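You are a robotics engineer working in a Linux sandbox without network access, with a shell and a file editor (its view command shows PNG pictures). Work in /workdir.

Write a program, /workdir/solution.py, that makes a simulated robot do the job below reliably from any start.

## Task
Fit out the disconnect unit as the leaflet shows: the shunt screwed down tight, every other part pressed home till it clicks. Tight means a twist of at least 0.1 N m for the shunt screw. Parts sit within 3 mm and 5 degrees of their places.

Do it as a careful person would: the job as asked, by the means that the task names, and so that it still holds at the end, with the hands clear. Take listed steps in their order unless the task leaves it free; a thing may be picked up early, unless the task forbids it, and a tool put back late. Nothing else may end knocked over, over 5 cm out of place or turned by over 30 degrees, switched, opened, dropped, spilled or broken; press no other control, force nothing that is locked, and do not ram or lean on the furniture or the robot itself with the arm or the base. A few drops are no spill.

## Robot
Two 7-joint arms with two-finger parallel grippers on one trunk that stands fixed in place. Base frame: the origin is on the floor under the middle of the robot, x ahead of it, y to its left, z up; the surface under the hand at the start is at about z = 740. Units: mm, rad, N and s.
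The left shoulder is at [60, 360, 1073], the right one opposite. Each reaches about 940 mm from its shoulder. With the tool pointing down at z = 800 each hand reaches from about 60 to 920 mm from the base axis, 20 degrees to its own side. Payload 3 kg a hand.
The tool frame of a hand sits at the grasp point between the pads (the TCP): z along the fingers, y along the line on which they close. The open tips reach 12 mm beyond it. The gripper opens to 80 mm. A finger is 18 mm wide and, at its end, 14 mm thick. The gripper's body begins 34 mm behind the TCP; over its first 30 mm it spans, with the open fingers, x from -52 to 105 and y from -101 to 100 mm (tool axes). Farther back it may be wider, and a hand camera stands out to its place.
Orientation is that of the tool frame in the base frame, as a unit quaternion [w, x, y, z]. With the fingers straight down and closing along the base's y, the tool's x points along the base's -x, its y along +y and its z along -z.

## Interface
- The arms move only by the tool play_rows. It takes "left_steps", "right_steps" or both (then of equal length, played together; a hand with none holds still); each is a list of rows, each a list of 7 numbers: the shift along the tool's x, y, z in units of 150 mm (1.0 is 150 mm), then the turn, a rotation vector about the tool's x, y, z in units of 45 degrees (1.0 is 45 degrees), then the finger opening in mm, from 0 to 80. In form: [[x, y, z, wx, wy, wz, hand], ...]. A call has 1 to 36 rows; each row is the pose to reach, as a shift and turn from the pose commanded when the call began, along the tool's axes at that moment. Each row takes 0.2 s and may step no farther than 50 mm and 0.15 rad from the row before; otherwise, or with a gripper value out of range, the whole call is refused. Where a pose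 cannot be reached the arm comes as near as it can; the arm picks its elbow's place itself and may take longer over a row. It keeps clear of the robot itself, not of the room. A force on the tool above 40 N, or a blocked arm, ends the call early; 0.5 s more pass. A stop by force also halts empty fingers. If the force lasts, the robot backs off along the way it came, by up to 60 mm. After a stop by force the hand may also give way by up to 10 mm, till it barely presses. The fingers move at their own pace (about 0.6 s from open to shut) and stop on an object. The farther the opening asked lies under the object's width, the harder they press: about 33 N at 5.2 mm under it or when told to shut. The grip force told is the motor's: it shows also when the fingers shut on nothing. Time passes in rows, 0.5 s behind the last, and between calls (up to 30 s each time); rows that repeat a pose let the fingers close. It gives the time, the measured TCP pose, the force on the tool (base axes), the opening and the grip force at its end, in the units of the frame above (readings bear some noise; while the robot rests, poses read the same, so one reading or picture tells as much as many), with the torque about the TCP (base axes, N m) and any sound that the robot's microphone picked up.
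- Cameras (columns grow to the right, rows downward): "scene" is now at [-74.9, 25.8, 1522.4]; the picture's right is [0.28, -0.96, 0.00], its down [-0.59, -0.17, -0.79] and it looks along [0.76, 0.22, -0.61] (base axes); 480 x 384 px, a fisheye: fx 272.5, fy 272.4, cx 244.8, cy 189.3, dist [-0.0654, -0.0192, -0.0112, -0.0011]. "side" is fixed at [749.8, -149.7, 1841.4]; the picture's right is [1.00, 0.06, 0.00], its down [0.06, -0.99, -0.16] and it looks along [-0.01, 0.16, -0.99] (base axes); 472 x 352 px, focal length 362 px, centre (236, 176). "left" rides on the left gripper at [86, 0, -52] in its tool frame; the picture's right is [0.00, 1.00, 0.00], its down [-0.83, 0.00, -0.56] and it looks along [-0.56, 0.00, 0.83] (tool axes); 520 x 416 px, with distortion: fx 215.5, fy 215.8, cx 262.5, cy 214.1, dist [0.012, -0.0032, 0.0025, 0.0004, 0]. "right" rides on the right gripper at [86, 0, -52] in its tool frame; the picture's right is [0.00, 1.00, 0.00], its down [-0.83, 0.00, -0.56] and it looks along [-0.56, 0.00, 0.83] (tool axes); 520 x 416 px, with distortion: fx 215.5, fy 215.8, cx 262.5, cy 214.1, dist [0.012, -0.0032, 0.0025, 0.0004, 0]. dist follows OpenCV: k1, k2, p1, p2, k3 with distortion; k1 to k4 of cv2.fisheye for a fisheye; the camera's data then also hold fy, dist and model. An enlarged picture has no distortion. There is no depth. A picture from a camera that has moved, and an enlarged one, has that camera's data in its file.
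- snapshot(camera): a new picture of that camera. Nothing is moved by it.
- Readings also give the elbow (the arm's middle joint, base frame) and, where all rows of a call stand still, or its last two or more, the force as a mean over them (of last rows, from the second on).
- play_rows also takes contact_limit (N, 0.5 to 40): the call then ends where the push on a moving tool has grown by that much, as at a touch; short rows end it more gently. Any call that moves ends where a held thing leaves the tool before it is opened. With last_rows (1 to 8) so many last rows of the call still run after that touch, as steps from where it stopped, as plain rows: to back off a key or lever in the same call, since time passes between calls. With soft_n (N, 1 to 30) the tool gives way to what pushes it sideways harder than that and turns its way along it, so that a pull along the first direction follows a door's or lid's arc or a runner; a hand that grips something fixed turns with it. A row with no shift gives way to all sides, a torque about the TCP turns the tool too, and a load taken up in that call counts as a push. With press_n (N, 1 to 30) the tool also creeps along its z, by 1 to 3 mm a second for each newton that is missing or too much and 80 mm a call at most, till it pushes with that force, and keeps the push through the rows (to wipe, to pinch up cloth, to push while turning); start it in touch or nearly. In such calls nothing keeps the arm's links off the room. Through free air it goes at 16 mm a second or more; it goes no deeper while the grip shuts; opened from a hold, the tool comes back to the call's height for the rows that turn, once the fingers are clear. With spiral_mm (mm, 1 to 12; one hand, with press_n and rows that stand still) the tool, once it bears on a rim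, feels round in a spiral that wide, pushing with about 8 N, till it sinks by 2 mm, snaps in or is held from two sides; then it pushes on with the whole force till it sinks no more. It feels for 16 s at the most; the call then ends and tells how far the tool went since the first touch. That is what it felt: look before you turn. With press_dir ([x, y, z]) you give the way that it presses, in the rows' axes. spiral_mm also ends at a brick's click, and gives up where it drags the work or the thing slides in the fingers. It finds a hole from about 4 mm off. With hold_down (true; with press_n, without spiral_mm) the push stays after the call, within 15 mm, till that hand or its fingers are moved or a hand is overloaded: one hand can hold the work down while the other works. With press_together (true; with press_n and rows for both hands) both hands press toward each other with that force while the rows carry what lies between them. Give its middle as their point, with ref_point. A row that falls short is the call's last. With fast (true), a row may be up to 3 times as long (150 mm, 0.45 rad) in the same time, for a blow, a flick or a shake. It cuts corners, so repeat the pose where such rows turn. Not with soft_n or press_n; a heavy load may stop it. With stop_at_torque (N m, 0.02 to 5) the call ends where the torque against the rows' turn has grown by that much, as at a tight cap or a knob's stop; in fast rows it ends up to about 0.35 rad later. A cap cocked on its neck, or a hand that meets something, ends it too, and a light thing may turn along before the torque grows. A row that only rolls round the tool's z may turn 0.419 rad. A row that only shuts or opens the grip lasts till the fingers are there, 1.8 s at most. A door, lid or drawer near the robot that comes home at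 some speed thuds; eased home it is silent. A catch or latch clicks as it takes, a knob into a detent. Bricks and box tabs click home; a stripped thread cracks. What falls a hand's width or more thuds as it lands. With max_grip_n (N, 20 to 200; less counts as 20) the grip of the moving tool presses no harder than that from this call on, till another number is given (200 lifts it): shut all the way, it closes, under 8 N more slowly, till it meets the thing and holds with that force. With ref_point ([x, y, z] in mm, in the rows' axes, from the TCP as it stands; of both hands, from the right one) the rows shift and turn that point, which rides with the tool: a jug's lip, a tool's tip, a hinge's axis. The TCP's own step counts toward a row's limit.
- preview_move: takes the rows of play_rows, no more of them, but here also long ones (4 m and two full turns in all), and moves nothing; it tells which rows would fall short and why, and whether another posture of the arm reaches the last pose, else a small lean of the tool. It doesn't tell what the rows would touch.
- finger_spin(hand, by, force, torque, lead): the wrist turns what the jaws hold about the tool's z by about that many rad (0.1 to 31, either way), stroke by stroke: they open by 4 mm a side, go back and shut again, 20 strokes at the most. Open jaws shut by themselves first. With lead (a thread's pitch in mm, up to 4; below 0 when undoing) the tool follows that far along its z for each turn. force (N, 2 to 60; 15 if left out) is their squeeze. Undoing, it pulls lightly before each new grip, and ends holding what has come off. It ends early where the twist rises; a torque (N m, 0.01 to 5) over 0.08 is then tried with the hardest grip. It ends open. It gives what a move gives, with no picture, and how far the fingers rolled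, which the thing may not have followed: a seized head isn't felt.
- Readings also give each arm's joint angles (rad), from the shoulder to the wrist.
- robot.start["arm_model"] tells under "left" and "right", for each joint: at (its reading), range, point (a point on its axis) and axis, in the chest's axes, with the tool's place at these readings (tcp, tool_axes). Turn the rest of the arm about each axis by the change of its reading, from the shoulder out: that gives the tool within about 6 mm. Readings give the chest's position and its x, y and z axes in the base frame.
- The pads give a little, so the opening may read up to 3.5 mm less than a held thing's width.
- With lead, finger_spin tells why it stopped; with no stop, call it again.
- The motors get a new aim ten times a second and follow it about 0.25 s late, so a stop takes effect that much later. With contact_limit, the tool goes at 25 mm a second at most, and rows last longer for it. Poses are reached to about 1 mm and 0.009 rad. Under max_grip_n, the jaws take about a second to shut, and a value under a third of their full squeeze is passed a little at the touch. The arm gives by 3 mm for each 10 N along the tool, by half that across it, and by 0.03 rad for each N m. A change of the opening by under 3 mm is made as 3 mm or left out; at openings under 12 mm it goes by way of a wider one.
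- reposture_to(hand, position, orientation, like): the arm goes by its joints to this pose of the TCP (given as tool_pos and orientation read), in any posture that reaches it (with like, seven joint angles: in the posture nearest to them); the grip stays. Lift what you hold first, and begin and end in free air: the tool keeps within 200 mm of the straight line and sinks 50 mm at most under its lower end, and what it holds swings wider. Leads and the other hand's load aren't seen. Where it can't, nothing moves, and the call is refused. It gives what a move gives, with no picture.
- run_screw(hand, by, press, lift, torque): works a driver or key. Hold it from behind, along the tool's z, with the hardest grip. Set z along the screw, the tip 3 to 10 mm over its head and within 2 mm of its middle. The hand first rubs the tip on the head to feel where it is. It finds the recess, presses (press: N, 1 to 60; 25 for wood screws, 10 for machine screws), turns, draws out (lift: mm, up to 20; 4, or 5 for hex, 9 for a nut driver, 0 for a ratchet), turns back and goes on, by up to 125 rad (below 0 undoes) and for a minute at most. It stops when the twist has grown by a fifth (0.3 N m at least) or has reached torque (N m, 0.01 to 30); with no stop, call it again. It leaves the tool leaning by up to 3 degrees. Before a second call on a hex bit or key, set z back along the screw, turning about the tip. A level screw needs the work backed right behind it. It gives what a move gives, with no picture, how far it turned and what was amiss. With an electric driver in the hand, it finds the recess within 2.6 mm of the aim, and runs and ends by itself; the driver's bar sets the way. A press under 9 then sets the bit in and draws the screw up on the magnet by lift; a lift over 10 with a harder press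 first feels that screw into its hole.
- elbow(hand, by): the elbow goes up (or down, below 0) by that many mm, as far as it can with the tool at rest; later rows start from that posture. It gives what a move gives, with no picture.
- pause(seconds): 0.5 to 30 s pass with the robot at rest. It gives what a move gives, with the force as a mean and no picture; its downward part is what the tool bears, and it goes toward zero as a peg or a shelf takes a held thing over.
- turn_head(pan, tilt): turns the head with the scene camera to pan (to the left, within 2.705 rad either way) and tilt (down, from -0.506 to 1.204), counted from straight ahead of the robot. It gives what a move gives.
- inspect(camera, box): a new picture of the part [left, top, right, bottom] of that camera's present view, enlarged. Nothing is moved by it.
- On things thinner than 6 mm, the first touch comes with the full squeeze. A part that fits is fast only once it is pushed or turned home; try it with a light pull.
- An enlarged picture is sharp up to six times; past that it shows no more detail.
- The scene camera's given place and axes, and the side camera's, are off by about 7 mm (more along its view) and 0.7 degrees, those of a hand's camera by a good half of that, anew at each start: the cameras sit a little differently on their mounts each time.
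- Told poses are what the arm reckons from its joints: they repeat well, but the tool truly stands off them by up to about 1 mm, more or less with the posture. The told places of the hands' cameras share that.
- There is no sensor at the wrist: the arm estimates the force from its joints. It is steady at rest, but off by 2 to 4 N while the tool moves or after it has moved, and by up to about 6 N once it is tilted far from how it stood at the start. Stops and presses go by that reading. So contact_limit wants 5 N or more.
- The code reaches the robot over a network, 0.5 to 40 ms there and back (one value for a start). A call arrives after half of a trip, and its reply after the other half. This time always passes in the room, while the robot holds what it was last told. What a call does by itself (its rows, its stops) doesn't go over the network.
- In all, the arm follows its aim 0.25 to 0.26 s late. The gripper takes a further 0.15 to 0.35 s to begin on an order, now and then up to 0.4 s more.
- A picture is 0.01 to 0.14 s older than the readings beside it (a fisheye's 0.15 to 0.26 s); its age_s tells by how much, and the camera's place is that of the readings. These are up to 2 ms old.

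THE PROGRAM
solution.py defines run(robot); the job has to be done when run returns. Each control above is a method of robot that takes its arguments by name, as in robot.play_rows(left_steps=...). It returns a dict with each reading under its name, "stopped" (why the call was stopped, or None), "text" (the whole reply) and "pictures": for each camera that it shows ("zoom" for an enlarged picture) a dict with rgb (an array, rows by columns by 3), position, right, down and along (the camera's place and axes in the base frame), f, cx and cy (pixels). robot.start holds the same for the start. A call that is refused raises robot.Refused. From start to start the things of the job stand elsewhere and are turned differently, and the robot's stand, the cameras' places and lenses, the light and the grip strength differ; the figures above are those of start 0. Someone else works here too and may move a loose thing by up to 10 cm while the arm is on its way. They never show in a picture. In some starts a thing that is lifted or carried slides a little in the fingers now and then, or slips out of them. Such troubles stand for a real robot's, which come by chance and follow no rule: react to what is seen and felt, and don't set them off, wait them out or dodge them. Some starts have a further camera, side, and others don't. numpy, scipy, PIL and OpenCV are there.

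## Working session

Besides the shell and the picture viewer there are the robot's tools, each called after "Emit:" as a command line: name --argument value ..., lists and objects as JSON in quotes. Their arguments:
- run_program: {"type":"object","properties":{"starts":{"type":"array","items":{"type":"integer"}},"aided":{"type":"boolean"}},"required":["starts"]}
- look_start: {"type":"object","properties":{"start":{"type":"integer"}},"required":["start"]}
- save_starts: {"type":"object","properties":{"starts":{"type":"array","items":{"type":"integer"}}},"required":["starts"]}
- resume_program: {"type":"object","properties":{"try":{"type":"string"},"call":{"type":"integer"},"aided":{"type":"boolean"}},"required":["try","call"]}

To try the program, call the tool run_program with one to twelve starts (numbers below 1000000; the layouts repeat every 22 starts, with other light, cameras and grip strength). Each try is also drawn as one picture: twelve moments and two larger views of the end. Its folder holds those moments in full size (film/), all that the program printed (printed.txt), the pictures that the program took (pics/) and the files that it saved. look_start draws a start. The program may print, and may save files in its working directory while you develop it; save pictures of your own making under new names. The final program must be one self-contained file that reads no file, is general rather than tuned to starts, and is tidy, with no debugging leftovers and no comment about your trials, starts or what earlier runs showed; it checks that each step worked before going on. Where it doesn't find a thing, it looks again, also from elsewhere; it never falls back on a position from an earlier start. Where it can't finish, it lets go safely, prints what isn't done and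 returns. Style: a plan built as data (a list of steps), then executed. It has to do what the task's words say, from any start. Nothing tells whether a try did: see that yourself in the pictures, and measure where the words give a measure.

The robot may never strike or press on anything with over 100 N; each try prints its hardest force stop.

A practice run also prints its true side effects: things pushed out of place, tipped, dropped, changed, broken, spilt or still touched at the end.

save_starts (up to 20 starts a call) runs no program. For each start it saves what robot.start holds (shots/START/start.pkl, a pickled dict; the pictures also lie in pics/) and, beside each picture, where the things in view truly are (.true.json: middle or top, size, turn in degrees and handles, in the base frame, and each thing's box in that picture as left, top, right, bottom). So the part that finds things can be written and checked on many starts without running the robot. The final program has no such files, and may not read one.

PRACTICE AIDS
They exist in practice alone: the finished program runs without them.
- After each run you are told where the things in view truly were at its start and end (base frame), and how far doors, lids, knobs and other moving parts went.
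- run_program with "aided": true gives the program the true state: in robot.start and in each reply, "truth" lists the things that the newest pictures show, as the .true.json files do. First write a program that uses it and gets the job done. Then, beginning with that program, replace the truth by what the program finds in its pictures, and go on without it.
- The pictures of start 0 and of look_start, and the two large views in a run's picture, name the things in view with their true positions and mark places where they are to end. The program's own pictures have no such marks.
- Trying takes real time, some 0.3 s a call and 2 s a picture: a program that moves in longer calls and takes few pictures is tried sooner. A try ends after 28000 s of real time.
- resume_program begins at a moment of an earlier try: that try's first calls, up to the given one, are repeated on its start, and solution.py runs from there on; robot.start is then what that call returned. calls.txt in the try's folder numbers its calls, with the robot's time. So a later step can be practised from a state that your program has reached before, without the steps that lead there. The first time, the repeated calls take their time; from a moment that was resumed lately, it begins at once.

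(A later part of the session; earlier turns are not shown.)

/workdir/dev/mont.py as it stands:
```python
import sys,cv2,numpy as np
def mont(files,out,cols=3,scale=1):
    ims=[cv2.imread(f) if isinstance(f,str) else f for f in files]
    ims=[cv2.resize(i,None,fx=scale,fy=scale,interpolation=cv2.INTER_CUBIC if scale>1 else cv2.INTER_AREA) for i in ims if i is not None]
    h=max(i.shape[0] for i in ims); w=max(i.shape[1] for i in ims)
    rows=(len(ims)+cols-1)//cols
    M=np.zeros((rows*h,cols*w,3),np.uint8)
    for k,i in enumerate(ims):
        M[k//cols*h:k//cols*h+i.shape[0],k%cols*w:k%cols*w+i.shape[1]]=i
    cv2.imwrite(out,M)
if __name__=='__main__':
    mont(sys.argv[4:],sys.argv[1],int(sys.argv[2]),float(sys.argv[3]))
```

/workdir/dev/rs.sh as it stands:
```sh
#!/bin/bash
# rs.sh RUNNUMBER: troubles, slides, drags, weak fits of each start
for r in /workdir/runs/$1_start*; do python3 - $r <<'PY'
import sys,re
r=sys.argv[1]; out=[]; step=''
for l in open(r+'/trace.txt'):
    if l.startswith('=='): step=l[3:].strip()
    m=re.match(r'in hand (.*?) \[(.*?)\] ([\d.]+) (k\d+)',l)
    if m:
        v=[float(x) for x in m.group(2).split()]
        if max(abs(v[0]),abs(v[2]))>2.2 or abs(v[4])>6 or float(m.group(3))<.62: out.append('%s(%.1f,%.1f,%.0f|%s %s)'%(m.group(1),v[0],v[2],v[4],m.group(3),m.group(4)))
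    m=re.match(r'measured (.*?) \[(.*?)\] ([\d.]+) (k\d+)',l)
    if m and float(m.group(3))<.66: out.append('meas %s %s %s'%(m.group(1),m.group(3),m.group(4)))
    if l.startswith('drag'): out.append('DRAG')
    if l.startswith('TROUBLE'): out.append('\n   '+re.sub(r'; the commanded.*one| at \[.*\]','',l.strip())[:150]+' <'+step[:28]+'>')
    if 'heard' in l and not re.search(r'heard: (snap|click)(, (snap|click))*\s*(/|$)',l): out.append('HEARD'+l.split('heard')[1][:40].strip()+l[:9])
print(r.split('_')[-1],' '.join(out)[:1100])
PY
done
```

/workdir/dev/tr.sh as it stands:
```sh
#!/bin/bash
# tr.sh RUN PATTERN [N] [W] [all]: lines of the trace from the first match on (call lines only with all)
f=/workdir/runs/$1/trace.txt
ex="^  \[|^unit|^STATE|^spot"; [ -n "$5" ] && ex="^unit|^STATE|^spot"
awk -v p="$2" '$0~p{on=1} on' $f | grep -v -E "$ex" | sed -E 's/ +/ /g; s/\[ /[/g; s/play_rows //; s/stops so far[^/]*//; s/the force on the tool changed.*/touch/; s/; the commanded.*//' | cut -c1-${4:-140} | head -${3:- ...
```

Emit:
run_program --starts '[110,111,112,115,116,119,120,121,124,125,130,131]'

```text
start 110: the program ran to its end; ended at 608 s after 400 calls; force stops 0; side effects: none; picture: runs/027_start110/film.png
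truly, at the start (base frame, mm): copper shunt middle [782.0, -310.0, 750.0], turned -106.0 degrees; shunt screw middle [658.0, -283.0, 762.0], turned -65.0 degrees; shunt screw middle [671.0, -310.0, 762.0], turned -65.0 degrees; cartridge fuse middle [633.0, -226.0, 771.0], turned -65.0 degrees; precharge resistor middle [695.0, 171.0, 761.0], turned -92.0 degrees; precharge relay middle [702.0, 357.0, 765.0], turned -92.0 degrees; heater relay middle [700.0, 307.0, 765.0], turned -92.0 degrees; large blade fuse middle [698.0, 259.0, 763.0], turned -92.0 degrees; large blade fuse middle [697.0, 225.0, 763.0], turned -92.0 degrees; clear cover middle [848.0, 281.0, 776.0], turned -99.0 degrees; service plug middle [691.0, -352.0, 771.0], turned -65.0 degrees; fuse holder middle [658.0, -283.0, 755.0], turned -65.0 degrees; electric cross screwdriver middle [849.0, -435.0, 899.0], turned -97.0 degrees; relay holder middle [698.0, 259.0, 749.0], turned -92.0 degrees; tool block middle [850.0, -435.0, 775.0], turned -97.0 degrees; leaflet middle [1012.0, -106.0, 873.0], turned -100.0 degrees
truly, at the end (base frame, mm): copper shunt middle [733.0, -55.0, 797.0], turned -90.0 degrees; shunt screw middle [733.0, -81.0, 791.0], turned 166.0 degrees; cartridge fuse middle [770.0, -60.0, 793.0], turned -90.0 degrees; precharge resistor middle [807.0, -75.0, 790.0], turned -90.0 degrees; precharge relay middle [800.0, 38.0, 796.0], turned -90.0 degrees; heater relay middle [800.0, -8.0, 796.0], turned -90.0 degrees; large blade fuse middle [742.0, 42.0, 793.0], turned -90.0 degrees; large blade fuse middle [742.0, 12.0, 793.0], turned -90.0 degrees; clear cover middle [770.0, -50.0, 806.0], turned -90.0 degrees; service plug middle [769.0, -134.0, 826.0], turned 90.0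 degrees; fuse holder middle [658.0, -283.0, 755.0], turned -65.0 degrees; electric cross screwdriver middle [849.0, -436.0, 899.0], turned -97.0 degrees
truly, parts that move: way bar (green end pushed in: it drives in; red: o slides from -5 (shut) to 5 (open) mm: 5 at the start, 5 to 5 on the way, 5 at the end; electric cross screwdriver shaft turns from 0 (shut) to 360 (open) degrees: -0 at the start, -3908.3 to -0 on the way, -3908.3 at the end
The unit is fitted out.

start 111: the program ran to its end; ended at 222 s after 156 calls; force stops 1, the hardest at 40 N; side effects: none; picture: runs/027_start111/film.png
truly, at the start (base frame, mm): copper shunt middle [848.0, -210.0, 750.0], turned -114.0 degrees; shunt screw middle [673.0, -240.0, 762.0], turned -70.0 degrees; shunt screw middle [683.0, -268.0, 762.0], turned -70.0 degrees; cartridge fuse middle [653.0, -181.0, 771.0], turned -70.0 degrees; precharge resistor middle [655.0, 104.0, 761.0], turned -90.0 degrees; precharge relay middle [654.0, 290.0, 765.0], turned -90.0 degrees; heater relay middle [655.0, 240.0, 765.0], turned -90.0 degrees; large blade fuse middle [655.0, 192.0, 763.0], turned -90.0 degrees; large blade fuse middle [655.0, 158.0, 763.0], turned -90.0 degrees; clear cover middle [858.0, 217.0, 776.0], turned -93.0 degrees; service plug middle [699.0, -311.0, 771.0], turned -70.0 degrees; relay holder middle [655.0, 192.0, 749.0], turned -90.0 degrees; fuse holder middle [673.0, -240.0, 755.0], turned -70.0 degrees
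truly, at the end (base frame, mm): copper shunt middle [733.0, -56.0, 798.0], turned -90.0 degrees; cartridge fuse middle [653.0, -181.0, 771.0], turned -70.0 degrees; precharge resistor middle [655.0, 104.0, 761.0], turned -90.0 degrees; precharge relay middle [654.0, 290.0, 765.0], turned -90.0 degrees; heater relay middle [655.0, 240.0, 765.0], turned -90.0 degrees; large blade fuse middle [655.0, 192.0, 763.0], turned -90.0 degrees; large blade fuse middle [655.0, 158.0, 763.0], turned -90.0 degrees; clear cover middle [858.0, 217.0, 776.0], turned -93.0 degrees; service plug middle [699.0, -311.0, 771.0], turned -70.0 degrees; fuse holder middle [673.0, -240.0, 755.0], turned -70.0 degrees
truly, parts that move: way bar (green end pushed in: it drives in; red: o slides from -5 (shut) to 5 (open) mm: 5 at the start, 5 to 5 on the way, 5 at the end; electric cross screwdriver shaft turns from 0 (shut) to 360 (open) degrees: -0 at the start, -22 to -0 on the way, -22 at the end
tighten the first screw: the right arm fell short of its goal
tighten the first screw: the right arm fell short of its goal
tighten the first screw: the right arm fell short of its goal
tighten the first screw: the right arm fell short of its goal
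Not done: tighten the first screw; tighten the second screw; put the driver back; press the resistor home; press the cartridge fuse home; press the white relay home; press the orange relay home; press the blue fuse home; press the red fuse home; press the cover home; press the service plug home

start 112: the program ran to its end; ended at 571 s after 372 calls; force stops 0; side effects: none; picture: runs/027_start112/film.png
truly, at the start (base frame, mm): copper shunt middle [886.0, -203.0, 750.0], turned -103.0 degrees; shunt screw middle [643.0, -297.0, 762.0], turned -74.0 degrees; shunt screw middle [651.0, -326.0, 762.0], turned -74.0 degrees; cartridge fuse middle [626.0, -237.0, 771.0], turned -74.0 degrees; precharge resistor middle [700.0, 171.0, 761.0], turned -74.0 degrees; precharge relay middle [650.0, 350.0, 765.0], turned -74.0 degrees; heater relay middle [663.0, 302.0, 765.0], turned -74.0 degrees; large blade fuse middle [676.0, 256.0, 763.0], turned -74.0 degrees; large blade fuse middle [685.0, 223.0, 763.0], turned -74.0 degrees; clear cover middle [832.0, 271.0, 776.0], turned -91.0 degrees; service plug middle [664.0, -370.0, 771.0], turned -74.0 degrees; relay holder middle [676.0, 256.0, 749.0], turned -74.0 degrees; fuse holder middle [643.0, -297.0, 755.0], turned -74.0 degrees; electric cross screwdriver middle [851.0, -425.0, 899.0], turned -84.0 degrees; way bar (green end pushed in: it drives in; red: o middle [847.0, -426.0, 848.0], slid to 5.0 (shut -5.0, open 5.0); electric cross screwdriver shaft middle [852.0, -425.0, 795.0], turned to -0.0 degrees (shut 0.0, open 360.0)
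truly, at the end (base frame, mm): copper shunt middle [733.0, -55.0, 797.0], turned -90.0 degrees; shunt screw middle [733.0, -81.0, 791.0], turned 107.0 degrees; cartridge fuse middle [770.0, -60.0, 794.0], turned -90.0 degrees; precharge resistor middle [807.0, -75.0, 791.0], turned -90.0 degrees; precharge relay middle [800.0, 38.0, 796.0], turned -90.0 degrees; heater relay middle [800.0, -8.0, 796.0], turned -90.0 degrees; large blade fuse middle [742.0, 42.0, 793.0], turned -90.0 degrees; large blade fuse middle [742.0, 12.0, 793.0], turned -90.0 degrees; clear cover middle [770.0, -50.0, 806.0], turned -90.0 degrees; service plug middle [769.0, -134.0, 826.0], turned -90.0 degrees; fuse holder middle [643.0, -297.0, 755.0], turned -74.0 degrees; relay holder middle [676.0, 255.0, 749.0], turned -74.0 degrees
truly, parts that move: way bar (green end pushed in: it drives in; red: o slides from -5 (shut) to 5 (open) mm: 5 at the start, 5 to 5 on the way, 5 at the end; electric cross screwdriver shaft turns from 0 (shut) to 360 (open) degrees: -0 at the start, -3769.2 to -0 on the way, -3769.2 at the end
The unit is fitted out.

start 115: the program ran to its end; ended at 597 s after 411 calls; force stops 0; side effects: none; picture: runs/027_start115/film.png
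truly, at the start (base frame, mm): copper shunt middle [808.0, -282.0, 750.0], turned -95.0 degrees; shunt screw middle [676.0, -356.0, 762.0], turned -99.0 degrees; shunt screw middle [671.0, -385.0, 762.0], turned -99.0 degrees; cartridge fuse middle [686.0, -294.0, 771.0], turned -99.0 degrees; precharge resistor middle [637.0, 184.0, 761.0], turned -93.0 degrees; precharge relay middle [646.0, 369.0, 765.0], turned -93.0 degrees; heater relay middle [644.0, 319.0, 765.0], turned -93.0 degrees; large blade fuse middle [641.0, 271.0, 763.0], turned -93.0 degrees; large blade fuse middle [640.0, 238.0, 763.0], turned -93.0 degrees; clear cover middle [795.0, 301.0, 776.0], turned -77.0 degrees; service plug middle [663.0, -431.0, 771.0], turned -99.0 degrees; relay holder middle [641.0, 271.0, 749.0], turned -93.0 degrees; fuse holder middle [676.0, -356.0, 755.0], turned -99.0 degrees
truly, at the end (base frame, mm): copper shunt middle [733.0, -56.0, 797.0], turned 90.0 degrees; shunt screw middle [733.0, -81.0, 791.0], turned -170.0 degrees; cartridge fuse middle [770.0, -60.0, 793.0], turned -90.0 degrees; precharge resistor middle [806.0, -75.0, 790.0], turned -90.0 degrees; precharge relay middle [800.0, 38.0, 796.0], turned -90.0 degrees; heater relay middle [799.0, -8.0, 797.0], turned -90.0 degrees; large blade fuse middle [742.0, 42.0, 793.0], turned -90.0 degrees; large blade fuse middle [742.0, 12.0, 793.0], turned -90.0 degrees; clear cover middle [770.0, -50.0, 806.0], turned -90.0 degrees; service plug middle [769.0, -134.0, 826.0], turned -90.0 degrees; fuse holder middle [676.0, -356.0, 755.0], turned -100.0 degrees; relay holder middle [641.0, 271.0, 749.0], turned -93.0 degrees
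truly, parts that move: way bar (green end pushed in: it drives in; red: o slides from -5 (shut) to 5 (open) mm: 5 at the start, 5 to 5 on the way, 5 at the end; electric cross screwdriver shaft turns from 0 (shut) to 360 (open) degrees: -0 at the start, -3809.4 to -0 on the way, -3809.4 at the end
The unit is fitted out.

start 116: the program ran to its end; ended at 585 s after 361 calls; force stops 1, the hardest at 40 N; side effects: none; picture: runs/027_start116/film.png
truly, at the start (base frame, mm): copper shunt middle [850.0, -256.0, 750.0], turned -92.0 degrees; shunt screw middle [682.0, -349.0, 762.0], turned -95.0 degrees; shunt screw middle [680.0, -379.0, 762.0], turned -95.0 degrees; cartridge fuse middle [688.0, -287.0, 771.0], turned -95.0 degrees; precharge resistor middle [607.0, 78.0, 761.0], turned -122.0 degrees; precharge relay middle [706.0, 236.0, 765.0], turned -122.0 degrees; heater relay middle [680.0, 193.0, 765.0], turned -122.0 degrees; large blade fuse middle [654.0, 153.0, 763.0], turned -122.0 degrees; large blade fuse middle [636.0, 124.0, 763.0], turned -122.0 degrees; clear cover middle [848.0, 290.0, 776.0], turned -81.0 degrees; service plug middle [676.0, -425.0, 771.0], turned -95.0 degrees; fuse holder middle [682.0, -349.0, 755.0], turned -95.0 degrees; relay holder middle [654.0, 153.0, 749.0], turned -122.0 degrees; electric cross screwdriver middle [935.0, -353.0, 899.0], turned -94.0 degrees; way bar (green end pushed in: it drives in; red: o middle [930.0, -353.0, 848.0], slid to 5.0 (shut -5.0, open 5.0); electric cross screwdriver shaft middle [935.0, -354.0, 795.0], turned to -0.0 degrees (shut 0.0, open 360.0)
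truly, at the end (base frame, mm): copper shunt middle [733.0, -55.0, 797.0], turned -90.0 degrees; shunt screw middle [733.0, -81.0, 791.0], turned -179.0 degrees; cartridge fuse middle [770.0, -60.0, 793.0], turned -90.0 degrees; precharge resistor middle [806.0, -75.0, 790.0], turned 90.0 degrees; precharge relay middle [800.0, 38.0, 796.0], turned -90.0 degrees; heater relay middle [800.0, -8.0, 797.0], turned -90.0 degrees; large blade fuse middle [742.0, 42.0, 793.0], turned 90.0 degrees; large blade fuse middle [742.0, 12.0, 793.0], turned 90.0 degrees; clear cover middle [770.0, -50.0, 806.0], turned -90.0 degrees; service plug middle [769.0, -134.0, 826.0], turned -90.0 degrees; fuse holder middle [683.0, -350.0, 755.0], turned -95.0 degrees
truly, parts that move: way bar (green end pushed in: it drives in; red: o slides from -5 (shut) to 5 (open) mm: 5 at the start, 5 to 5 on the way, 5 at the end; electric cross screwdriver shaft turns from 0 (shut) to 360 (open) degrees: -0 at the start, -3904 to -0 on the way, -3904 at the end
The unit is fitted out.

start 119: the program ran to its end; ended at 578 s after 365 calls; force stops 0; side effects: none; picture: runs/027_start119/film.png
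truly, at the start (base frame, mm): copper shunt middle [886.0, -268.0, 750.0], turned -90.0 degrees; shunt screw middle [647.0, -282.0, 762.0], turned -53.0 degrees; shunt screw middle [665.0, -306.0, 762.0], turned -53.0 degrees; cartridge fuse middle [610.0, -232.0, 771.0], turned -53.0 degrees; precharge resistor middle [663.0, 150.0, 761.0], turned -107.0 degrees; precharge relay middle [716.0, 328.0, 765.0], turned -107.0 degrees; heater relay middle [702.0, 280.0, 765.0], turned -107.0 degrees; large blade fuse middle [688.0, 234.0, 763.0], turned -107.0 degrees; large blade fuse middle [678.0, 202.0, 763.0], turned -107.0 degrees; clear cover middle [888.0, 263.0, 776.0], turned -94.0 degrees; service plug middle [692.0, -343.0, 771.0], turned -53.0 degrees; relay holder middle [688.0, 234.0, 749.0], turned -107.0 degrees; fuse holder middle [647.0, -282.0, 755.0], turned -53.0 degrees; electric cross screwdriver middle [851.0, -399.0, 899.0], turned -111.0 degrees; way bar (green end pushed in: it drives in; red: o middle [847.0, -397.0, 848.0], slid to 5.0 (shut -5.0, open 5.0)
truly, at the end (base frame, mm): copper shunt middle [733.0, -56.0, 797.0], turned -90.0 degrees; shunt screw middle [733.0, -81.0, 791.0], turned 160.0 degrees; cartridge fuse middle [770.0, -60.0, 793.0], turned -90.0 degrees; precharge resistor middle [807.0, -75.0, 790.0], turned -90.0 degrees; precharge relay middle [800.0, 38.0, 796.0], turned -90.0 degrees; heater relay middle [799.0, -8.0, 797.0], turned -90.0 degrees; large blade fuse middle [742.0, 42.0, 793.0], turned -90.0 degrees; large blade fuse middle [742.0, 12.0, 793.0], turned -90.0 degrees; clear cover middle [770.0, -50.0, 806.0], turned -90.0 degrees; service plug middle [769.0, -134.0, 826.0], turned 90.0 degrees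; fuse holder middle [647.0, -282.0, 755.0], turned -53.0 degrees
truly, parts that move: way bar (green end pushed in: it drives in; red: o slides from -5 (shut) to 5 (open) mm: 5 at the start, 5 to 5 on the way, 5 at the end; electric cross screwdriver shaft turns from 0 (shut) to 360 (open) degrees: -0 at the start, -3896.8 to -0 on the way, -3896.8 at the end
The unit is fitted out.

start 120: the program ran to its end; ended at 570 s after 359 calls; force stops 0; side effects: none; picture: runs/027_start120/film.png
truly, at the start (base frame, mm): copper shunt middle [795.0, -303.0, 750.0], turned -111.0 degrees; shunt screw middle [631.0, -255.0, 762.0], turned -58.0 degrees; shunt screw middle [647.0, -280.0, 762.0], turned -58.0 degrees; cartridge fuse middle [599.0, -202.0, 771.0], turned -58.0 degrees; precharge resistor middle [636.0, 60.0, 761.0], turned -97.0 degrees; precharge relay middle [659.0, 244.0, 765.0], turned -97.0 degrees; heater relay middle [652.0, 195.0, 765.0], turned -97.0 degrees; large blade fuse middle [647.0, 147.0, 763.0], turned -97.0 degrees; large blade fuse middle [642.0, 113.0, 763.0], turned -97.0 degrees; clear cover middle [787.0, 316.0, 776.0], turned -83.0 degrees; service plug middle [672.0, -319.0, 771.0], turned -58.0 degrees; relay holder middle [647.0, 147.0, 749.0], turned -97.0 degrees; fuse holder middle [631.0, -255.0, 755.0], turned -58.0 degrees
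truly, at the end (base frame, mm): copper shunt middle [733.0, -56.0, 797.0], turned -90.0 degrees; shunt screw middle [733.0, -29.0, 791.0], turned 153.0 degrees; shunt screw middle [733.0, -81.0, 791.0], turned -162.0 degrees; cartridge fuse middle [770.0, -60.0, 793.0], turned -90.0 degrees; precharge resistor middle [806.0, -75.0, 790.0], turned 90.0 degrees; precharge relay middle [800.0, 38.0, 796.0], turned -90.0 degrees; heater relay middle [800.0, -8.0, 796.0], turned -90.0 degrees; large blade fuse middle [742.0, 42.0, 793.0], turned -90.0 degrees; large blade fuse middle [742.0, 12.0, 793.0], turned -90.0 degrees; clear cover middle [770.0, -50.0, 806.0], turned -90.0 degrees; service plug middle [769.0, -134.0, 826.0], turned 90.0 degrees; fuse holder middle [632.0, -255.0, 755.0], turned -58.0 degrees
truly, parts that move: way bar (green end pushed in: it drives in; red: o slides from -5 (shut) to 5 (open) mm: 5 at the start, 5 to 5 on the way, 5 at the end; electric cross screwdriver shaft turns from 0 (shut) to 360 (open) degrees: -0 at the start, -3880.9 to -0 on the way, -3880.9 at the end
The unit is fitted out.

start 121: the program ran to its end; ended at 569 s after 370 calls; force stops 1, the hardest at 40 N; side effects: none; picture: runs/027_start121/film.png
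truly, at the start (base frame, mm): copper shunt middle [838.0, -255.0, 750.0], turned -93.0 degrees; shunt screw middle [677.0, -348.0, 762.0], turned -101.0 degrees; shunt screw middle [671.0, -377.0, 762.0], turned -101.0 degrees; cartridge fuse middle [690.0, -287.0, 771.0], turned -101.0 degrees; precharge resistor middle [680.0, 151.0, 761.0], turned -77.0 degrees; precharge relay middle [640.0, 333.0, 765.0], turned -77.0 degrees; heater relay middle [651.0, 284.0, 765.0], turned -77.0 degrees; large blade fuse middle [661.0, 237.0, 763.0], turned -77.0 degrees; large blade fuse middle [669.0, 204.0, 763.0], turned -77.0 degrees; clear cover middle [833.0, 232.0, 776.0], turned -91.0 degrees; service plug middle [662.0, -422.0, 771.0], turned -101.0 degrees; fuse holder middle [677.0, -348.0, 755.0], turned -101.0 degrees; relay holder middle [661.0, 237.0, 749.0], turned -77.0 degrees; electric cross screwdriver middle [911.0, -369.0, 899.0], turned -102.0 degrees; way bar (green end pushed in: it drives in; red: o middle [907.0, -368.0, 848.0], slid to 5.0 (shut -5.0, open 5.0)
truly, at the end (base frame, mm): copper shunt middle [733.0, -56.0, 797.0], turned -90.0 degrees; shunt screw middle [733.0, -81.0, 791.0], turned -158.0 degrees; cartridge fuse middle [770.0, -60.0, 793.0], turned -90.0 degrees; precharge resistor middle [807.0, -75.0, 790.0], turned -90.0 degrees; precharge relay middle [800.0, 38.0, 796.0], turned -90.0 degrees; heater relay middle [800.0, -8.0, 796.0], turned -90.0 degrees; large blade fuse middle [742.0, 42.0, 793.0], turned -90.0 degrees; large blade fuse middle [742.0, 12.0, 793.0], turned -90.0 degrees; clear cover middle [770.0, -50.0, 806.0], turned -90.0 degrees; service plug middle [769.0, -134.0, 827.0], turned -90.0 degrees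; fuse holder middle [677.0, -348.0, 755.0], turned -101.0 degrees; relay holder middle [661.0, 237.0, 749.0], turned -77.0 degrees
truly, parts that move: way bar (green end pushed in: it drives in; red: o slides from -5 (shut) to 5 (open) mm: 5 at the start, 5 to 5 on the way, 5 at the end; electric cross screwdriver shaft turns from 0 (shut) to 360 (open) degrees: -0 at the start, -3808.1 to -0 on the way, -3808.1 at the end
The unit is fitted out.

start 124: the program ran to its end; ended at 349 s after 454 calls; force stops 0; side effects: none; picture: runs/027_start124/film.png
truly, at the start (base frame, mm): copper shunt middle [858.0, -259.0, 750.0], turned -65.0 degrees; shunt screw middle [628.0, -330.0, 762.0], turned -69.0 degrees; shunt screw middle [639.0, -358.0, 762.0], turned -69.0 degrees; cartridge fuse middle [606.0, -272.0, 771.0], turned -69.0 degrees; precharge resistor middle [635.0, 179.0, 761.0], turned -85.0 degrees; precharge relay middle [618.0, 364.0, 765.0], turned -85.0 degrees; heater relay middle [622.0, 314.0, 765.0], turned -85.0 degrees; large blade fuse middle [627.0, 266.0, 763.0], turned -85.0 degrees; large blade fuse middle [630.0, 232.0, 763.0], turned -85.0 degrees; clear cover middle [869.0, 265.0, 776.0], turned -102.0 degrees; service plug middle [656.0, -401.0, 771.0], turned -69.0 degrees; fuse holder middle [628.0, -330.0, 755.0], turned -69.0 degrees; relay holder middle [627.0, 266.0, 749.0], turned -85.0 degrees; electric cross screwdriver middle [971.0, -373.0, 899.0], turned -54.0 degrees; way bar (green end pushed in: it drives in; red: o middle [967.0, -376.0, 848.0], slid to 5.0 (shut -5.0, open 5.0)
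truly, at the end (base frame, mm): copper shunt middle [733.0, -55.0, 798.0], turned -90.0 degrees; cartridge fuse middle [606.0, -272.0, 771.0], turned -69.0 degrees; precharge resistor middle [635.0, 179.0, 761.0], turned -85.0 degrees; precharge relay middle [618.0, 364.0, 765.0], turned -85.0 degrees; heater relay middle [622.0, 314.0, 765.0], turned -85.0 degrees; large blade fuse middle [627.0, 266.0, 763.0], turned -85.0 degrees; large blade fuse middle [630.0, 232.0, 763.0], turned -85.0 degrees; clear cover middle [869.0, 265.0, 776.0], turned -102.0 degrees; service plug middle [656.0, -401.0, 771.0], turned -69.0 degrees; fuse holder middle [628.0, -330.0, 755.0], turned -69.0 degrees; relay holder middle [627.0, 266.0, 749.0], turned -85.0 degrees
truly, parts that move: way bar (green end pushed in: it drives in; red: o slides from -5 (shut) to 5 (open) mm: 5 at the start, 5 to 5 on the way, 5 at the end; electric cross screwdriver shaft turns from 0 (shut) to 360 (open) degrees: -0 at the start, -0 to -0 on the way, -0 at the end
tighten the first screw: no hand can get at the driver
tighten the first screw: the driver is not to be found
tighten the first screw: the driver is not to be found
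tighten the first screw: the driver is not to be found
Not done: tighten the first screw; tighten the second screw; put the driver back; press the resistor home; press the cartridge fuse home; press the white relay home; press the orange relay home; press the blue fuse home; press the red fuse home; press the cover home; press the service plug home

start 125: the program ran to its end; ended at 763 s after 270 calls; force stops 8, the hardest at 51 N; side effects: du screw2 on the floor; du driver power is still touched; picture: runs/027_start125/film.png
truly, at the start (base frame, mm): copper shunt middle [846.0, -297.0, 750.0], turned -69.0 degrees; shunt screw middle [762.0, -357.0, 762.0], turned -81.0 degrees; shunt screw middle [766.0, -386.0, 762.0], turned -81.0 degrees; cartridge fuse middle [752.0, -296.0, 771.0], turned -81.0 degrees; precharge resistor middle [751.0, 148.0, 761.0], turned -95.0 degrees; precharge relay middle [769.0, 333.0, 765.0], turned -95.0 degrees; heater relay middle [764.0, 284.0, 765.0], turned -95.0 degrees; large blade fuse middle [760.0, 236.0, 763.0], turned -95.0 degrees; large blade fuse middle [756.0, 202.0, 763.0], turned -95.0 degrees; clear cover middle [946.0, 269.0, 776.0], turned -57.0 degrees; service plug middle [774.0, -432.0, 771.0], turned -81.0 degrees; relay holder middle [760.0, 236.0, 749.0], turned -95.0 degrees; fuse holder middle [762.0, -357.0, 755.0], turned -81.0 degrees; electric cross screwdriver middle [867.0, -431.0, 899.0], turned -90.0 degrees; way bar (green end pushed in: it drives in; red: o middle [862.0, -431.0, 848.0], slid to 5.0 (shut -5.0, open 5.0)
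truly, at the end (base frame, mm): copper shunt middle [733.0, -55.0, 797.0], turned 90.0 degrees; shunt screw middle [733.0, -81.0, 791.0], turned -22.0 degrees; cartridge fuse middle [753.0, -295.0, 771.0], turned -81.0 degrees; precharge resistor middle [751.0, 148.0, 761.0], turned -95.0 degrees; precharge relay middle [769.0, 333.0, 765.0], turned -95.0 degrees; heater relay middle [764.0, 284.0, 765.0], turned -95.0 degrees; large blade fuse middle [760.0, 236.0, 763.0], turned -95.0 degrees; large blade fuse middle [756.0, 202.0, 763.0], turned -95.0 degrees; clear cover middle [946.0, 269.0, 776.0], turned -57.0 degrees; service plug middle [775.0, -431.0, 771.0], turned -81.0 degrees; electric cross screwdriver middle [654.0, -96.0, 976.0], turned -90.0 degrees; way bar (green end pushed in: it drives in; red: o middle [654.0, -93.0, 926.0], slid to 5.0 (shut -5.0, open 5.0); electric cross screwdriver shaft middle [665.0, -89.0, 873.0], turned to -5247.2 degrees (shut 0.0, open 360.0); relay holder middle [760.0, 236.0, 749.0], turned -95.0 degrees; fuse holder middle [762.0, -356.0, 755.0], turned -81.0 degrees; leaflet middle [1048.0, -146.0, 873.0], turned -84.0 degrees
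truly, parts that move: way bar (green end pushed in: it drives in; red: o slides from -5 (shut) to 5 (open) mm: 5 at the start, 5 to 5 on the way, 5 at the end; electric cross screwdriver shaft turns from 0 (shut) to 360 (open) degrees: -0 at the start, -5247.2 to -0 on the way, -5247.2 at the end
stand the second screw in the shunt: the screw 2 is not seen between the jaws
tighten the second screw: the right arm was stopped: stopped in row 4 (right hand): the force on the tool passed its limit at 46 N (the readings are from after the stop); the commanded pose is now the measured one
tighten the second screw: the right arm was stopped: stopped in row 3 (right hand): the force on the tool passed its limit at 51 N (the readings are from after the stop); the commanded pose is now the measured one
tighten the second screw: the right arm was stopped: stopped in row 4 (right hand): the force on the tool passed its limit at 49 N (the readings are from after the stop); the commanded pose is now the measured one
tighten the second screw: the right arm was stopped: stopped in row 4 (right hand): the force on the tool passed its limit at 49 N (the readings are from after the stop); the commanded pose is now the measured one
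Not done: tighten the second screw; put the driver back; press the resistor home; press the cartridge fuse home; press the white relay home; press the orange relay home; press the blue fuse home; press the red fuse home; press the cover home; press the service plug home
clear the hands: the driver is not seen between the jaws
clear the hands: the driver is not seen between the jaws
clear the hands: the driver is not seen between the jaws
clear the hands: the driver is not seen between the jaws
Not done: clear the hands

start 130: the program ran to its end; ended at 747 s after 705 calls; force stops 0; side effects: du screw1 is still touched; picture: runs/027_start130/film.png
truly, at the start (base frame, mm): copper shunt middle [853.0, -298.0, 750.0], turned -94.0 degrees; shunt screw middle [715.0, -322.0, 762.0], turned -103.0 degrees; shunt screw middle [709.0, -351.0, 762.0], turned -103.0 degrees; cartridge fuse middle [730.0, -262.0, 771.0], turned -103.0 degrees; precharge resistor middle [645.0, 143.0, 761.0], turned -125.0 degrees; precharge relay middle [751.0, 295.0, 765.0], turned -125.0 degrees; heater relay middle [723.0, 254.0, 765.0], turned -125.0 degrees; large blade fuse middle [695.0, 215.0, 763.0], turned -125.0 degrees; large blade fuse middle [676.0, 187.0, 763.0], turned -125.0 degrees; clear cover middle [898.0, 289.0, 776.0], turned -81.0 degrees; service plug middle [699.0, -396.0, 771.0], turned -103.0 degrees; relay holder middle [695.0, 215.0, 749.0], turned -125.0 degrees; fuse holder middle [715.0, -322.0, 755.0], turned -103.0 degrees; electric cross screwdriver middle [865.0, -426.0, 899.0], turned -89.0 degrees; way bar (green end pushed in: it drives in; red: o middle [860.0, -426.0, 848.0], slid to 5.0 (shut -5.0, open 5.0);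 electric cross screwdriver shaft middle [866.0, -426.0, 795.0], turned to -0.0 degrees (shut 0.0, open 360.0)
truly, at the end (base frame, mm): copper shunt middle [733.0, -55.0, 798.0], turned -90.0 degrees; shunt screw middle [715.0, -319.0, 804.0], turned -115.0 degrees; cartridge fuse middle [731.0, -263.0, 771.0], turned -103.0 degrees; precharge resistor middle [645.0, 143.0, 761.0], turned -125.0 degrees; precharge relay middle [751.0, 295.0, 765.0], turned -125.0 degrees; heater relay middle [723.0, 254.0, 765.0], turned -125.0 degrees; large blade fuse middle [695.0, 215.0, 763.0], turned -125.0 degrees; large blade fuse middle [676.0, 187.0, 763.0], turned -125.0 degrees; clear cover middle [898.0, 289.0, 776.0], turned -81.0 degrees; service plug middle [699.0, -393.0, 771.0], turned -103.0 degrees; fuse holder middle [717.0, -319.0, 755.0], turned -104.0 degrees; tool block middle [866.0, -426.0, 775.0], turned -89.0 degrees; electric cross screwdriver middle [865.0, -426.0, 899.0], turned -89.0 degrees; leaflet middle [1062.0, -144.0, 873.0], turned -98.0 degrees
truly, parts that move: way bar (green end pushed in: it drives in; red: o slides from -5 (shut) to 5 (open) mm: 5 at the start, 5 to 5 on the way, 5 at the end; electric cross screwdriver shaft turns from 0 (shut) to 360 (open) degrees: -0 at the start, -0 to -0 on the way, -0 at the end
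stand the second screw in the shunt: the screw 2 does not sink into its place
stand the second screw in the shunt: the screw 2 does not sink into its place
stand the second screw in the shunt: the screw 2 does not sink into its place
stand the second screw in the shunt: the screw 2 does not sink into its place
Not done: stand the second screw in the shunt; tighten the first screw; tighten the second screw; put the driver back; press the resistor home; press the cartridge fuse home; press the white relay home; press the orange relay home; press the blue fuse home; press the red fuse home; press the cover home; press the service plug home
clear the hands: the screw 2 does not sink into its place
clear the hands: the screw 2 does not sink into its place
clear the hands: the screw 2 does not sink into its place
clear the hands: the screw 2 does not sink into its place
Not done: clear the hands

start 131: the program ran to its end; ended at 565 s after 369 calls; force stops 0; side effects: none; picture: runs/027_start131/film.png
truly, at the start (base frame, mm): copper shunt middle [833.0, -245.0, 750.0], turned -67.0 degrees; shunt screw middle [741.0, -327.0, 762.0], turned -102.0 degrees; shunt screw middle [735.0, -357.0, 762.0], turned -102.0 degrees; cartridge fuse middle [754.0, -267.0, 771.0], turned -102.0 degrees; precharge resistor middle [667.0, 149.0, 761.0], turned -103.0 degrees; precharge relay middle [708.0, 330.0, 765.0], turned -103.0 degrees; heater relay middle [697.0, 281.0, 765.0], turned -103.0 degrees; large blade fuse middle [687.0, 235.0, 763.0], turned -103.0 degrees; large blade fuse middle [679.0, 201.0, 763.0], turned -103.0 degrees; clear cover middle [848.0, 241.0, 776.0], turned -81.0 degrees; service plug middle [725.0, -402.0, 771.0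], turned -102.0 degrees; relay holder middle [687.0, 235.0, 749.0], turned -103.0 degrees; fuse holder middle [741.0, -327.0, 755.0], turned -102.0 degrees; electric cross screwdriver middle [847.0, -393.0, 899.0], turned -89.0 degrees; way bar (green end pushed in: it drives in; red: o middle [842.0, -393.0, 848.0], slid to 5.0 (shut -5.0, open 5.0); electric cross screwdriver shaft middle [848.0, -393.0, 795.0], turned to -0.0 degrees (shut 0.0, open 360.0)
truly, at the end (base frame, mm): copper shunt middle [733.0, -55.0, 797.0], turned -90.0 degrees; shunt screw middle [733.0, -29.0, 791.0], turned -58.0 degrees; shunt screw middle [733.0, -81.0, 791.0], turned 158.0 degrees; cartridge fuse middle [770.0, -60.0, 793.0], turned -90.0 degrees; precharge resistor middle [807.0, -75.0, 790.0], turned -90.0 degrees; precharge relay middle [800.0, 38.0, 796.0], turned -90.0 degrees; heater relay middle [800.0, -8.0, 796.0], turned -89.0 degrees; large blade fuse middle [742.0, 42.0, 793.0], turned -90.0 degrees; large blade fuse middle [742.0, 12.0, 793.0], turned -90.0 degrees; clear cover middle [770.0, -50.0, 806.0], turned -90.0 degrees; service plug middle [769.0, -134.0, 826.0], turned 90.0 degrees; electric cross screwdriver middle [848.0, -394.0, 899.0], turned 91.0 degrees
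truly, parts that move: way bar (green end pushed in: it drives in; red: o slides from -5 (shut) to 5 (open) mm: 5 at the start, 5 to 5 on the way, 5 at the end; electric cross screwdriver shaft turns from 0 (shut) to 360 (open) degrees: -0 at the start, -3869.6 to -0 on the way, -3869.6 at the end
The unit is fitted out.
```

```bash
cd /workdir; dev/rs.sh 027 | cut -c1-420
```

```text
start110 meas resistor 0.62 k042 resistor(1.2,-2.4,-1|0.83 k043) orange relay(-0.7,3.6,-1|1.0 k057)
start111 
   TROUBLE 1 the right arm fell short of its goal call 120 <tighten the first screw> 
   TROUBLE 2 the right arm fell short of its goal call 126 <tighten the first screw> 
   TROUBLE 3 the right arm fell short of its goal call 132 <tighten the first screw> 
   TROUBLE 4 the right arm fell short of its goal call 138 <tighten the first screw>
start112 screw 1(2.8,-0.7,-8|0.93 k007)
start115 HEARD: pop  [386] 5
start116 screw 1(0.9,0.8,-6|0.92 k006) screw 2(-1.1,1.4,-7|0.82 k010)
start119 shunt(2.2,1.5,-0|0.98 k002)
start120 cover(-6.3,1.5,-1|0.82 k061)
start121 HEARD: pop / stops so far: 1, the hardest at  [345] 5
start124 
   TROUBLE 1 no hand can get at the driver call 105 <tighten the first screw> 
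   TROUBLE 2 the driver is not to be found call 217 <tighten the first screw> 
   TROUBLE 3 the driver is not to be found call 332 <tighten the first screw> 
   TROUBLE 4 the driver is not to be found call 451 <tighten the first screw>
start125 screw 1(2.6,0.6,-11|0.81 k006) screw 2(-0.1,0.4,1|0.44 k010) 
   TROUBLE 1 the screw 2 is not seen between the jaws call 94 <stand the second screw in th> screw 2(-1.3,1.6,-3|0.58 k011) HEARD: thud, thud / stops so far: 1, the hard  [173] 2 
   TROUBLE 2 the right arm was stopped: stopped in row 4 (right hand): the force on the tool passed its limit at 46 N (the readings are from after the st <tighten the second screw> 
   TROUBLE 3 the right arm was stopped: stopped in row 3 (right hand): the force on the tool passed its limit at 51 N (the readings are from after the st <tighten the second screw> driver(0.7,-3.6,0|0.93 k031) 
   TROUBLE 4 the right arm was stopped: stopped in row 4 (right hand): the force on the tool passed its limit at 49 N (the readings are from after the st <tighten the second screw> 
   TROUBLE 5 the right arm was stopped: stopped in row 4 (right hand): the force on the tool passed its limit at 49 N (the readings are from after the st <tighten the second screw> driver(-0.1,1.6,6|0.4 k047) 
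   TROUBLE 6 the driver is not seen between the jaws call 259 <clear the 
start130 screw 2(-0.0,1.3,-8|0.82 k010) screw 2(4.2,-3.6,-1|0.85 k011) 
   TROUBLE 1 the screw 2 does not sink into its place call 177 <stand the second screw in th> 
   TROUBLE 2 the screw 2 does not sink into its place call 255 <stand the second screw in th> 
   TROUBLE 3 the screw 2 does not sink into its place call 338 <stand the second screw in th> 
   TROUBLE 4 the screw 2 does not sink into its place call 411 <stand the second screw in th> 
   TROUBLE 5 the screw 2 does not sink into its place call 483 <clear the hands> 
   TROUBLE 6 the screw 2 does not sink into its place call 561 <clear the hands> 
   TROUBLE 7 the screw 2 does not sink into its place call 636 <clear the hands> 
   TROUBLE 8 the screw 2 does not sink into its place call 702 <clear the hands>
start131 screw 2(2.8,-0.6,-10|0.98 k011)
```

```bash
cd /workdir && dev/tr.sh 027_start111 "tighten the first" 14 230 all; echo; grep -B7 -A5 "pop" runs/027_start115/trace.txt | sed -E 's/ +/ /g; s/play_rows //' | cut -c1-170;  echo; grep -B6 -A5 "pop" runs/027_start121/trace.txt | sed -E 's/ +/ /g; s/play_rows //' | cut -c1-170
```

```text
== tighten the first screw
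 [108] 164.9 r p[947.9, -364.2, 995.2] F[-0.8, -1.4, -1.1] o50.9 g0.0 
measured driver [1.31 5.93 0.56 -0.06 0.1 -0.12] 0.99 k014
seen driver [1.31 5.93 0.56 -0.06 0.1 -0.12] tool [941.85 -366.83 950.82 -0.06 128.94 35.62] 42
 [110] 166.1 r p[941.9, -366.8, 995.6] F[0.5, -0.9, -0.3] o50.9 g0.0 
measured driver [0.23 -0.08 -0.04 -0.01 -0.03 0.1 ] 0.99 k015
seen driver [0.23 -0.08 -0.04 -0.01 -0.03 0.1 ] tool [941.87 -366.65 950.86 -0.04 131.93 35.72] 42
 [112] 167.0 r p[942.2, -365.5, 976.8] F[-1.3, 0.3, 0.5] o50.9 g0.0 
 [113] 168.9 r {'contact_limit': 10} p[942.0, -366.0, 951.2] F[0.4, -2.0, -0.5] o50.9 g0.0 
 [114] 170.8 r p[942.0, -366.0, 951.0] F[0.5, -2.3, -0.5] o42.0 g28.3 
 [115] 173.7 r p[942.2, -366.1, 1019.9] F[-0.5, 0.0, -4.5] o42.0 g28.3 
 [116] 174.6 r p[942.1, -366.0, 1050.3] F[-1.1, -1.0, -4.2] o42.0 g27.4 
in hand driver [-0.12 0.36 -0.18 0.17 -0.45 -0.01] 0.86 k016
 [118] 178.5 r p[763.3, -203.3, 1037.5] F[-0.2, -1.5, -2.7] o42.0 g27.9 right hand out of reach, approached as far as the arm can: row 13 (row 13: the arm is stretched; short by 15.0 mm and 0.105 rad) / 

lowered [ 0.11 -0.22 2.6 ] [-0.8 0. 4.7]
 [382] 548.5 l {'press_n': 12, 'press_dir': [0.4, -0.17, 0.9]} p[769.4, -46.3, 835.7] F[1.5, -0.9, 10.0] o13.9 g35.3 
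pressed cover 12 {} [-0. -0.22 2.4 ] [ 1.5 -0.9 10. ] 0
 [383] 552.3 l {'press_n': 24, 'press_dir': [0.4, -0.17, 0.9]} p[770.1, -46.7, 834.5] F[7.7, -6.2, 20.2] o13.9 g36.1 heard: snap
pressed cover 24 {} [ 0.88 -0.8 1.22] [ 7.7 -6.2 20.2] 1
 [384] 554.2 l p[770.0, -46.7, 834.5] F[-0.8, -0.4, 1.7] o19.0 g0.1 
 [385] 555.4 l p[767.3, -44.4, 838.1] F[5.5, -0.4, -2.8] o19.7 g2.3 
 [386] 556.1 l p[766.8, -44.7, 863.7] F[0.7, 0.8, 0.6] o19.0 g0.0 heard: pop
 [387] 556.9 l p[769.1, -47.2, 880.8] F[-1.0, 1.3, 1.6] o19.0 g0.2 
 [388] 557.6 l p[770.5, -46.4, 879.1] F[-0.4, -0.1, 1.6] o19.0 g0.1 
STATE 14 call 388 t 557.6
== press the service plug home
 [389] 562.6 l p[439.5, 420.4, 1088.2] F[0.8, -0.6, -0.4] o19.0 g0.1 

lowered [-0.17 -0.42 1.44] [ 3.8 -0.1 -1.4]
 [342] 519.8 l {'press_n': 12, 'press_dir': [0.4, -0.17, 0.9]} p[769.6, -46.4, 836.1] F[6.3, -2.2, 8.7] o14.0 g34.8 stops so far: 1, the hardest at 40 N
pressed cover 12 {} [-0.07 -0.32 1.04] [ 6.3 -2.2 8.7] 0
 [343] 523.5 l {'press_n': 24, 'press_dir': [0.4, -0.17, 0.9]} p[770.0, -46.7, 834.9] F[9.9, -4.3, 19.2] o14.0 g34.8 heard: snap / stops so far: 1, the hardest at 40 N
pressed cover 24 {} [ 0.5 -0.81 -0.15] [ 9.9 -4.3 19.2] 1
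 [344] 525.5 l p[770.0, -46.7, 834.9] F[2.1, 0.3, 0.7] o19.1 g0.1 stops so far: 1, the hardest at 40 N
 [345] 527.4 l p[767.1, -44.1, 840.0] F[3.0, 0.5, 1.4] o19.1 g0.2 heard: pop / stops so far: 1, the hardest at 40 N
 [346] 528.4 l p[766.1, -43.9, 864.7] F[2.9, 0.6, 0.5] o19.1 g0.0 stops so far: 1, the hardest at 40 N
 [347] 529.1 l p[769.8, -46.6, 879.5] F[2.0, 0.6, -1.0] o19.1 g0.1 stops so far: 1, the hardest at 40 N
STATE 14 call 347 t 529.1
== press the service plug home
 [348] 534.1 l p[440.7, 419.5, 1090.2] F[2.5, 1.2, 0.2] o19.1 g0.1 stops so far: 1, the hardest at 40 N
```

```bash
cd /workdir && python3 dev/mont.py view/a.png 4 0.5 runs/027_start125/k0{09,10,11,12}.jpg runs/027_start130/k0{09,10,11,13}.jpg; dev/tr.sh 027_start125 "stand the second" 30 130 all | grep -v "^ \[.* l p"; dev/tr.sh 027_start130 "stand the second" 22 130 all
```

```text
== stand the second screw in the shunt
 [87] 140.7 r p[763.8, -387.8, 818.9] F[-2.6, -2.0, -0.3] o19.6 g0.1 
measured screw 2 [3.17 0.73 0.07 0. -0. -0.24] 0.91 k009
seen screw 2 [3.17 0.73 0.07 0. -0. -0.24] tool [767.29 -386.96 774.57 0. 177. -45.43] 11
 [89] 141.5 r p[766.8, -386.9, 799.2] F[-1.5, -1.1, 0.0] o19.6 g0.1 
 [90] 143.5 r {'contact_limit': 10} p[767.3, -386.6, 774.9] F[-2.1, -2.2, 3.5] o19.6 g0.1 
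 [91] 144.8 r p[767.3, -387.0, 774.9] F[-1.8, -2.9, 3.9] o9.5 g34.7 
 [92] 145.9 r p[767.1, -386.9, 790.3] F[0.2, -2.1, -1.4] o9.5 g34.5 
 [93] 146.8 r p[766.7, -386.9, 820.2] F[-2.0, 1.1, -2.7] o9.5 g35.4 
in hand screw 2 [-0.11 0.56 0.38 -0.21 1.34 0.01] 0.44 k010
TROUBLE 1 the screw 2 is not seen between the jaws at ['lay_in', 'fetch', 'look_in_hand'] call 94
 [96] 150.7 r p[766.9, -387.0, 820.4] F[-2.0, 1.0, -2.6] o9.5 g34.6 
 [97] 152.4 r p[767.2, -387.1, 855.8] F[-0.9, -1.9, -1.1] o9.5 g35.4 
== stand the second screw in the shunt
in hand screw 2 [-1.27 0.61 1.58 -0.25 -2.85 -0. ] 0.58 k011
 [99] 158.8 r p[733.9, -30.7, 846.1] F[-1.3, -2.6, 0.4] o9.5 g34.3 
in hand screw 2 [0.01 0.3 0.03 -0.17 -1.06 -0.02] 0.82 k012
 [102] 160.5 r p[733.4, -30.3, 825.1] F[-1.2, -1.6, 0.1] o9.5 g34.8 
 [103] 161.2 r p[733.7, -30.9, 825.2] F[-0.7, -2.7, 1.0] o9.5 g35.4 
 [104] 162.8 r {'contact_limit': 7.0} p[734.3, -30.9, 815.2] F[-1.2, -2.7, 1.8] o9.5 g35.0 / stopped in row 5 (right hand): touch
lowered [0.6 -0. 5.47] [-1.2 -2.7 1.8]
 [105] 164.6 r {'press_n': 7, 'press_dir': [0.06, 0.18, 0.98]} p[733.9, -31.0, 815.2] F[-0.7, -1.8, 7.1] o9.5 g35.3 
 [106] 165.6 r {'contact_limit': 7.0} p[734.1, -31.0, 815.1] F[0.2, -2.2, -1.5] o9.5 g34.7 / stopped in row 3 (right hand): touch
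lowered [0.44 -0.09 5.37] [0.2 -2.2 -1.5]
 [107] 166.3 r p[733.0, -30.7, 817.3] F[-0.8, -0.6, 0.6] o9.5 g35.1 
 [108] 167.1 r p[733.8, -30.3, 817.5] F[1.3, 0.1, -0.9] o9.5 g34.8 
 [109] 167.8 r p[733.7, -29.1, 817.4] F[0.0, -0.4, -1.0] o9.5 g34.8 
 [110] 168.5 r p[733.7, -29.2, 817.4] F[0.1, -0.4, -1.0] o9.5 g35.1 
 [111] 169.7 r {'contact_limit': 7.0} p[734.5, -29.6, 815.0] F[0.6, -0.3, -0.9] o9.5 g35.0 / stopped in row 3 (right hand): touch
== stand the second screw in the shunt
 [90] 129.8 r p[715.2, -323.2, 819.3] F[0.7, -1.1, -0.1] o19.9 g0.0 
measured screw 2 [-1.03 1.01 0.19 0. -0. -0.4 ] 0.96 k009
seen screw 2 [-1.03 1.01 0.19 0. -0. -0.4 ] tool [714.98 -321.53 774.69 -0. 180. 119.41] 11
 [92] 130.6 r p[714.6, -322.5, 800.1] F[1.1, -0.2, 0.7] o19.9 g0.0 
 [93] 132.5 r {'contact_limit': 10} p[714.4, -321.8, 774.6] F[1.1, -0.5, 2.8] o19.9 g0.1 
 [94] 133.8 r p[714.4, -321.9, 774.2] F[0.8, -0.2, 1.2] o9.4 g43.5 
 [95] 134.9 r p[713.8, -322.3, 791.1] F[1.1, -1.2, -0.9] o9.4 g44.6 
 [96] 135.8 r p[713.9, -321.7, 821.7] F[0.2, -1.1, -0.3] o9.4 g43.8 
in hand screw 2 [-0.01 -0.24 1.3 0.11 -7.58 0. ] 0.82 k010
 [98] 140.6 r p[730.6, -28.6, 844.9] F[0.3, -0.5, 0.3] o9.4 g44.4 
in hand screw 2 [4.19 0.08 -3.63 0.13 -0.68 0.03] 0.85 k011
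 [101] 142.5 r p[731.3, -25.2, 820.1] F[0.2, -0.2, 0.8] o9.4 g44.1 
 [102] 143.2 r p[731.7, -24.3, 820.0] F[0.9, -1.1, 0.3] o9.4 g43.9 
 [103] 143.9 r p[732.4, -24.9, 820.0] F[0.2, -0.5, -0.2] o9.4 g44.6 
 [104] 145.6 r {'contact_limit': 7.0} p[732.9, -24.8, 808.2] F[1.7, 0.4, 2.0] o9.4 g44.4 stopped in row 5 (right hand): touch
lowered [0.69 -0.13 3.86] [1.7 0.4 2. ]
 [105] 147.3 r {'press_n': 7, 'press_dir': [-0.05, 0.17, 0.98]} p[732.3, -24.8, 808.2] F[1.0, 0.5, 6.1] o9.4 g43.8 
 [106] 148.4 r {'contact_limit': 7.0} p[732.5, -24.8, 808.2] F[0.8, 0.0, 1.2] o9.4 g43.8 stopped in row 2 (right hand): touch
lowered [0.28 -0.13 3.86] [0.8 0. 1.2]
 [107] 149.1 r p[731.6, -24.5, 810.1] F[0.5, -3.2, 0.1] o9.4 g44.1 
 [108] 149.9 r p[732.4, -24.5, 810.3] F[0.9, -3.9, -0.5] o9.4 g44.4 
```

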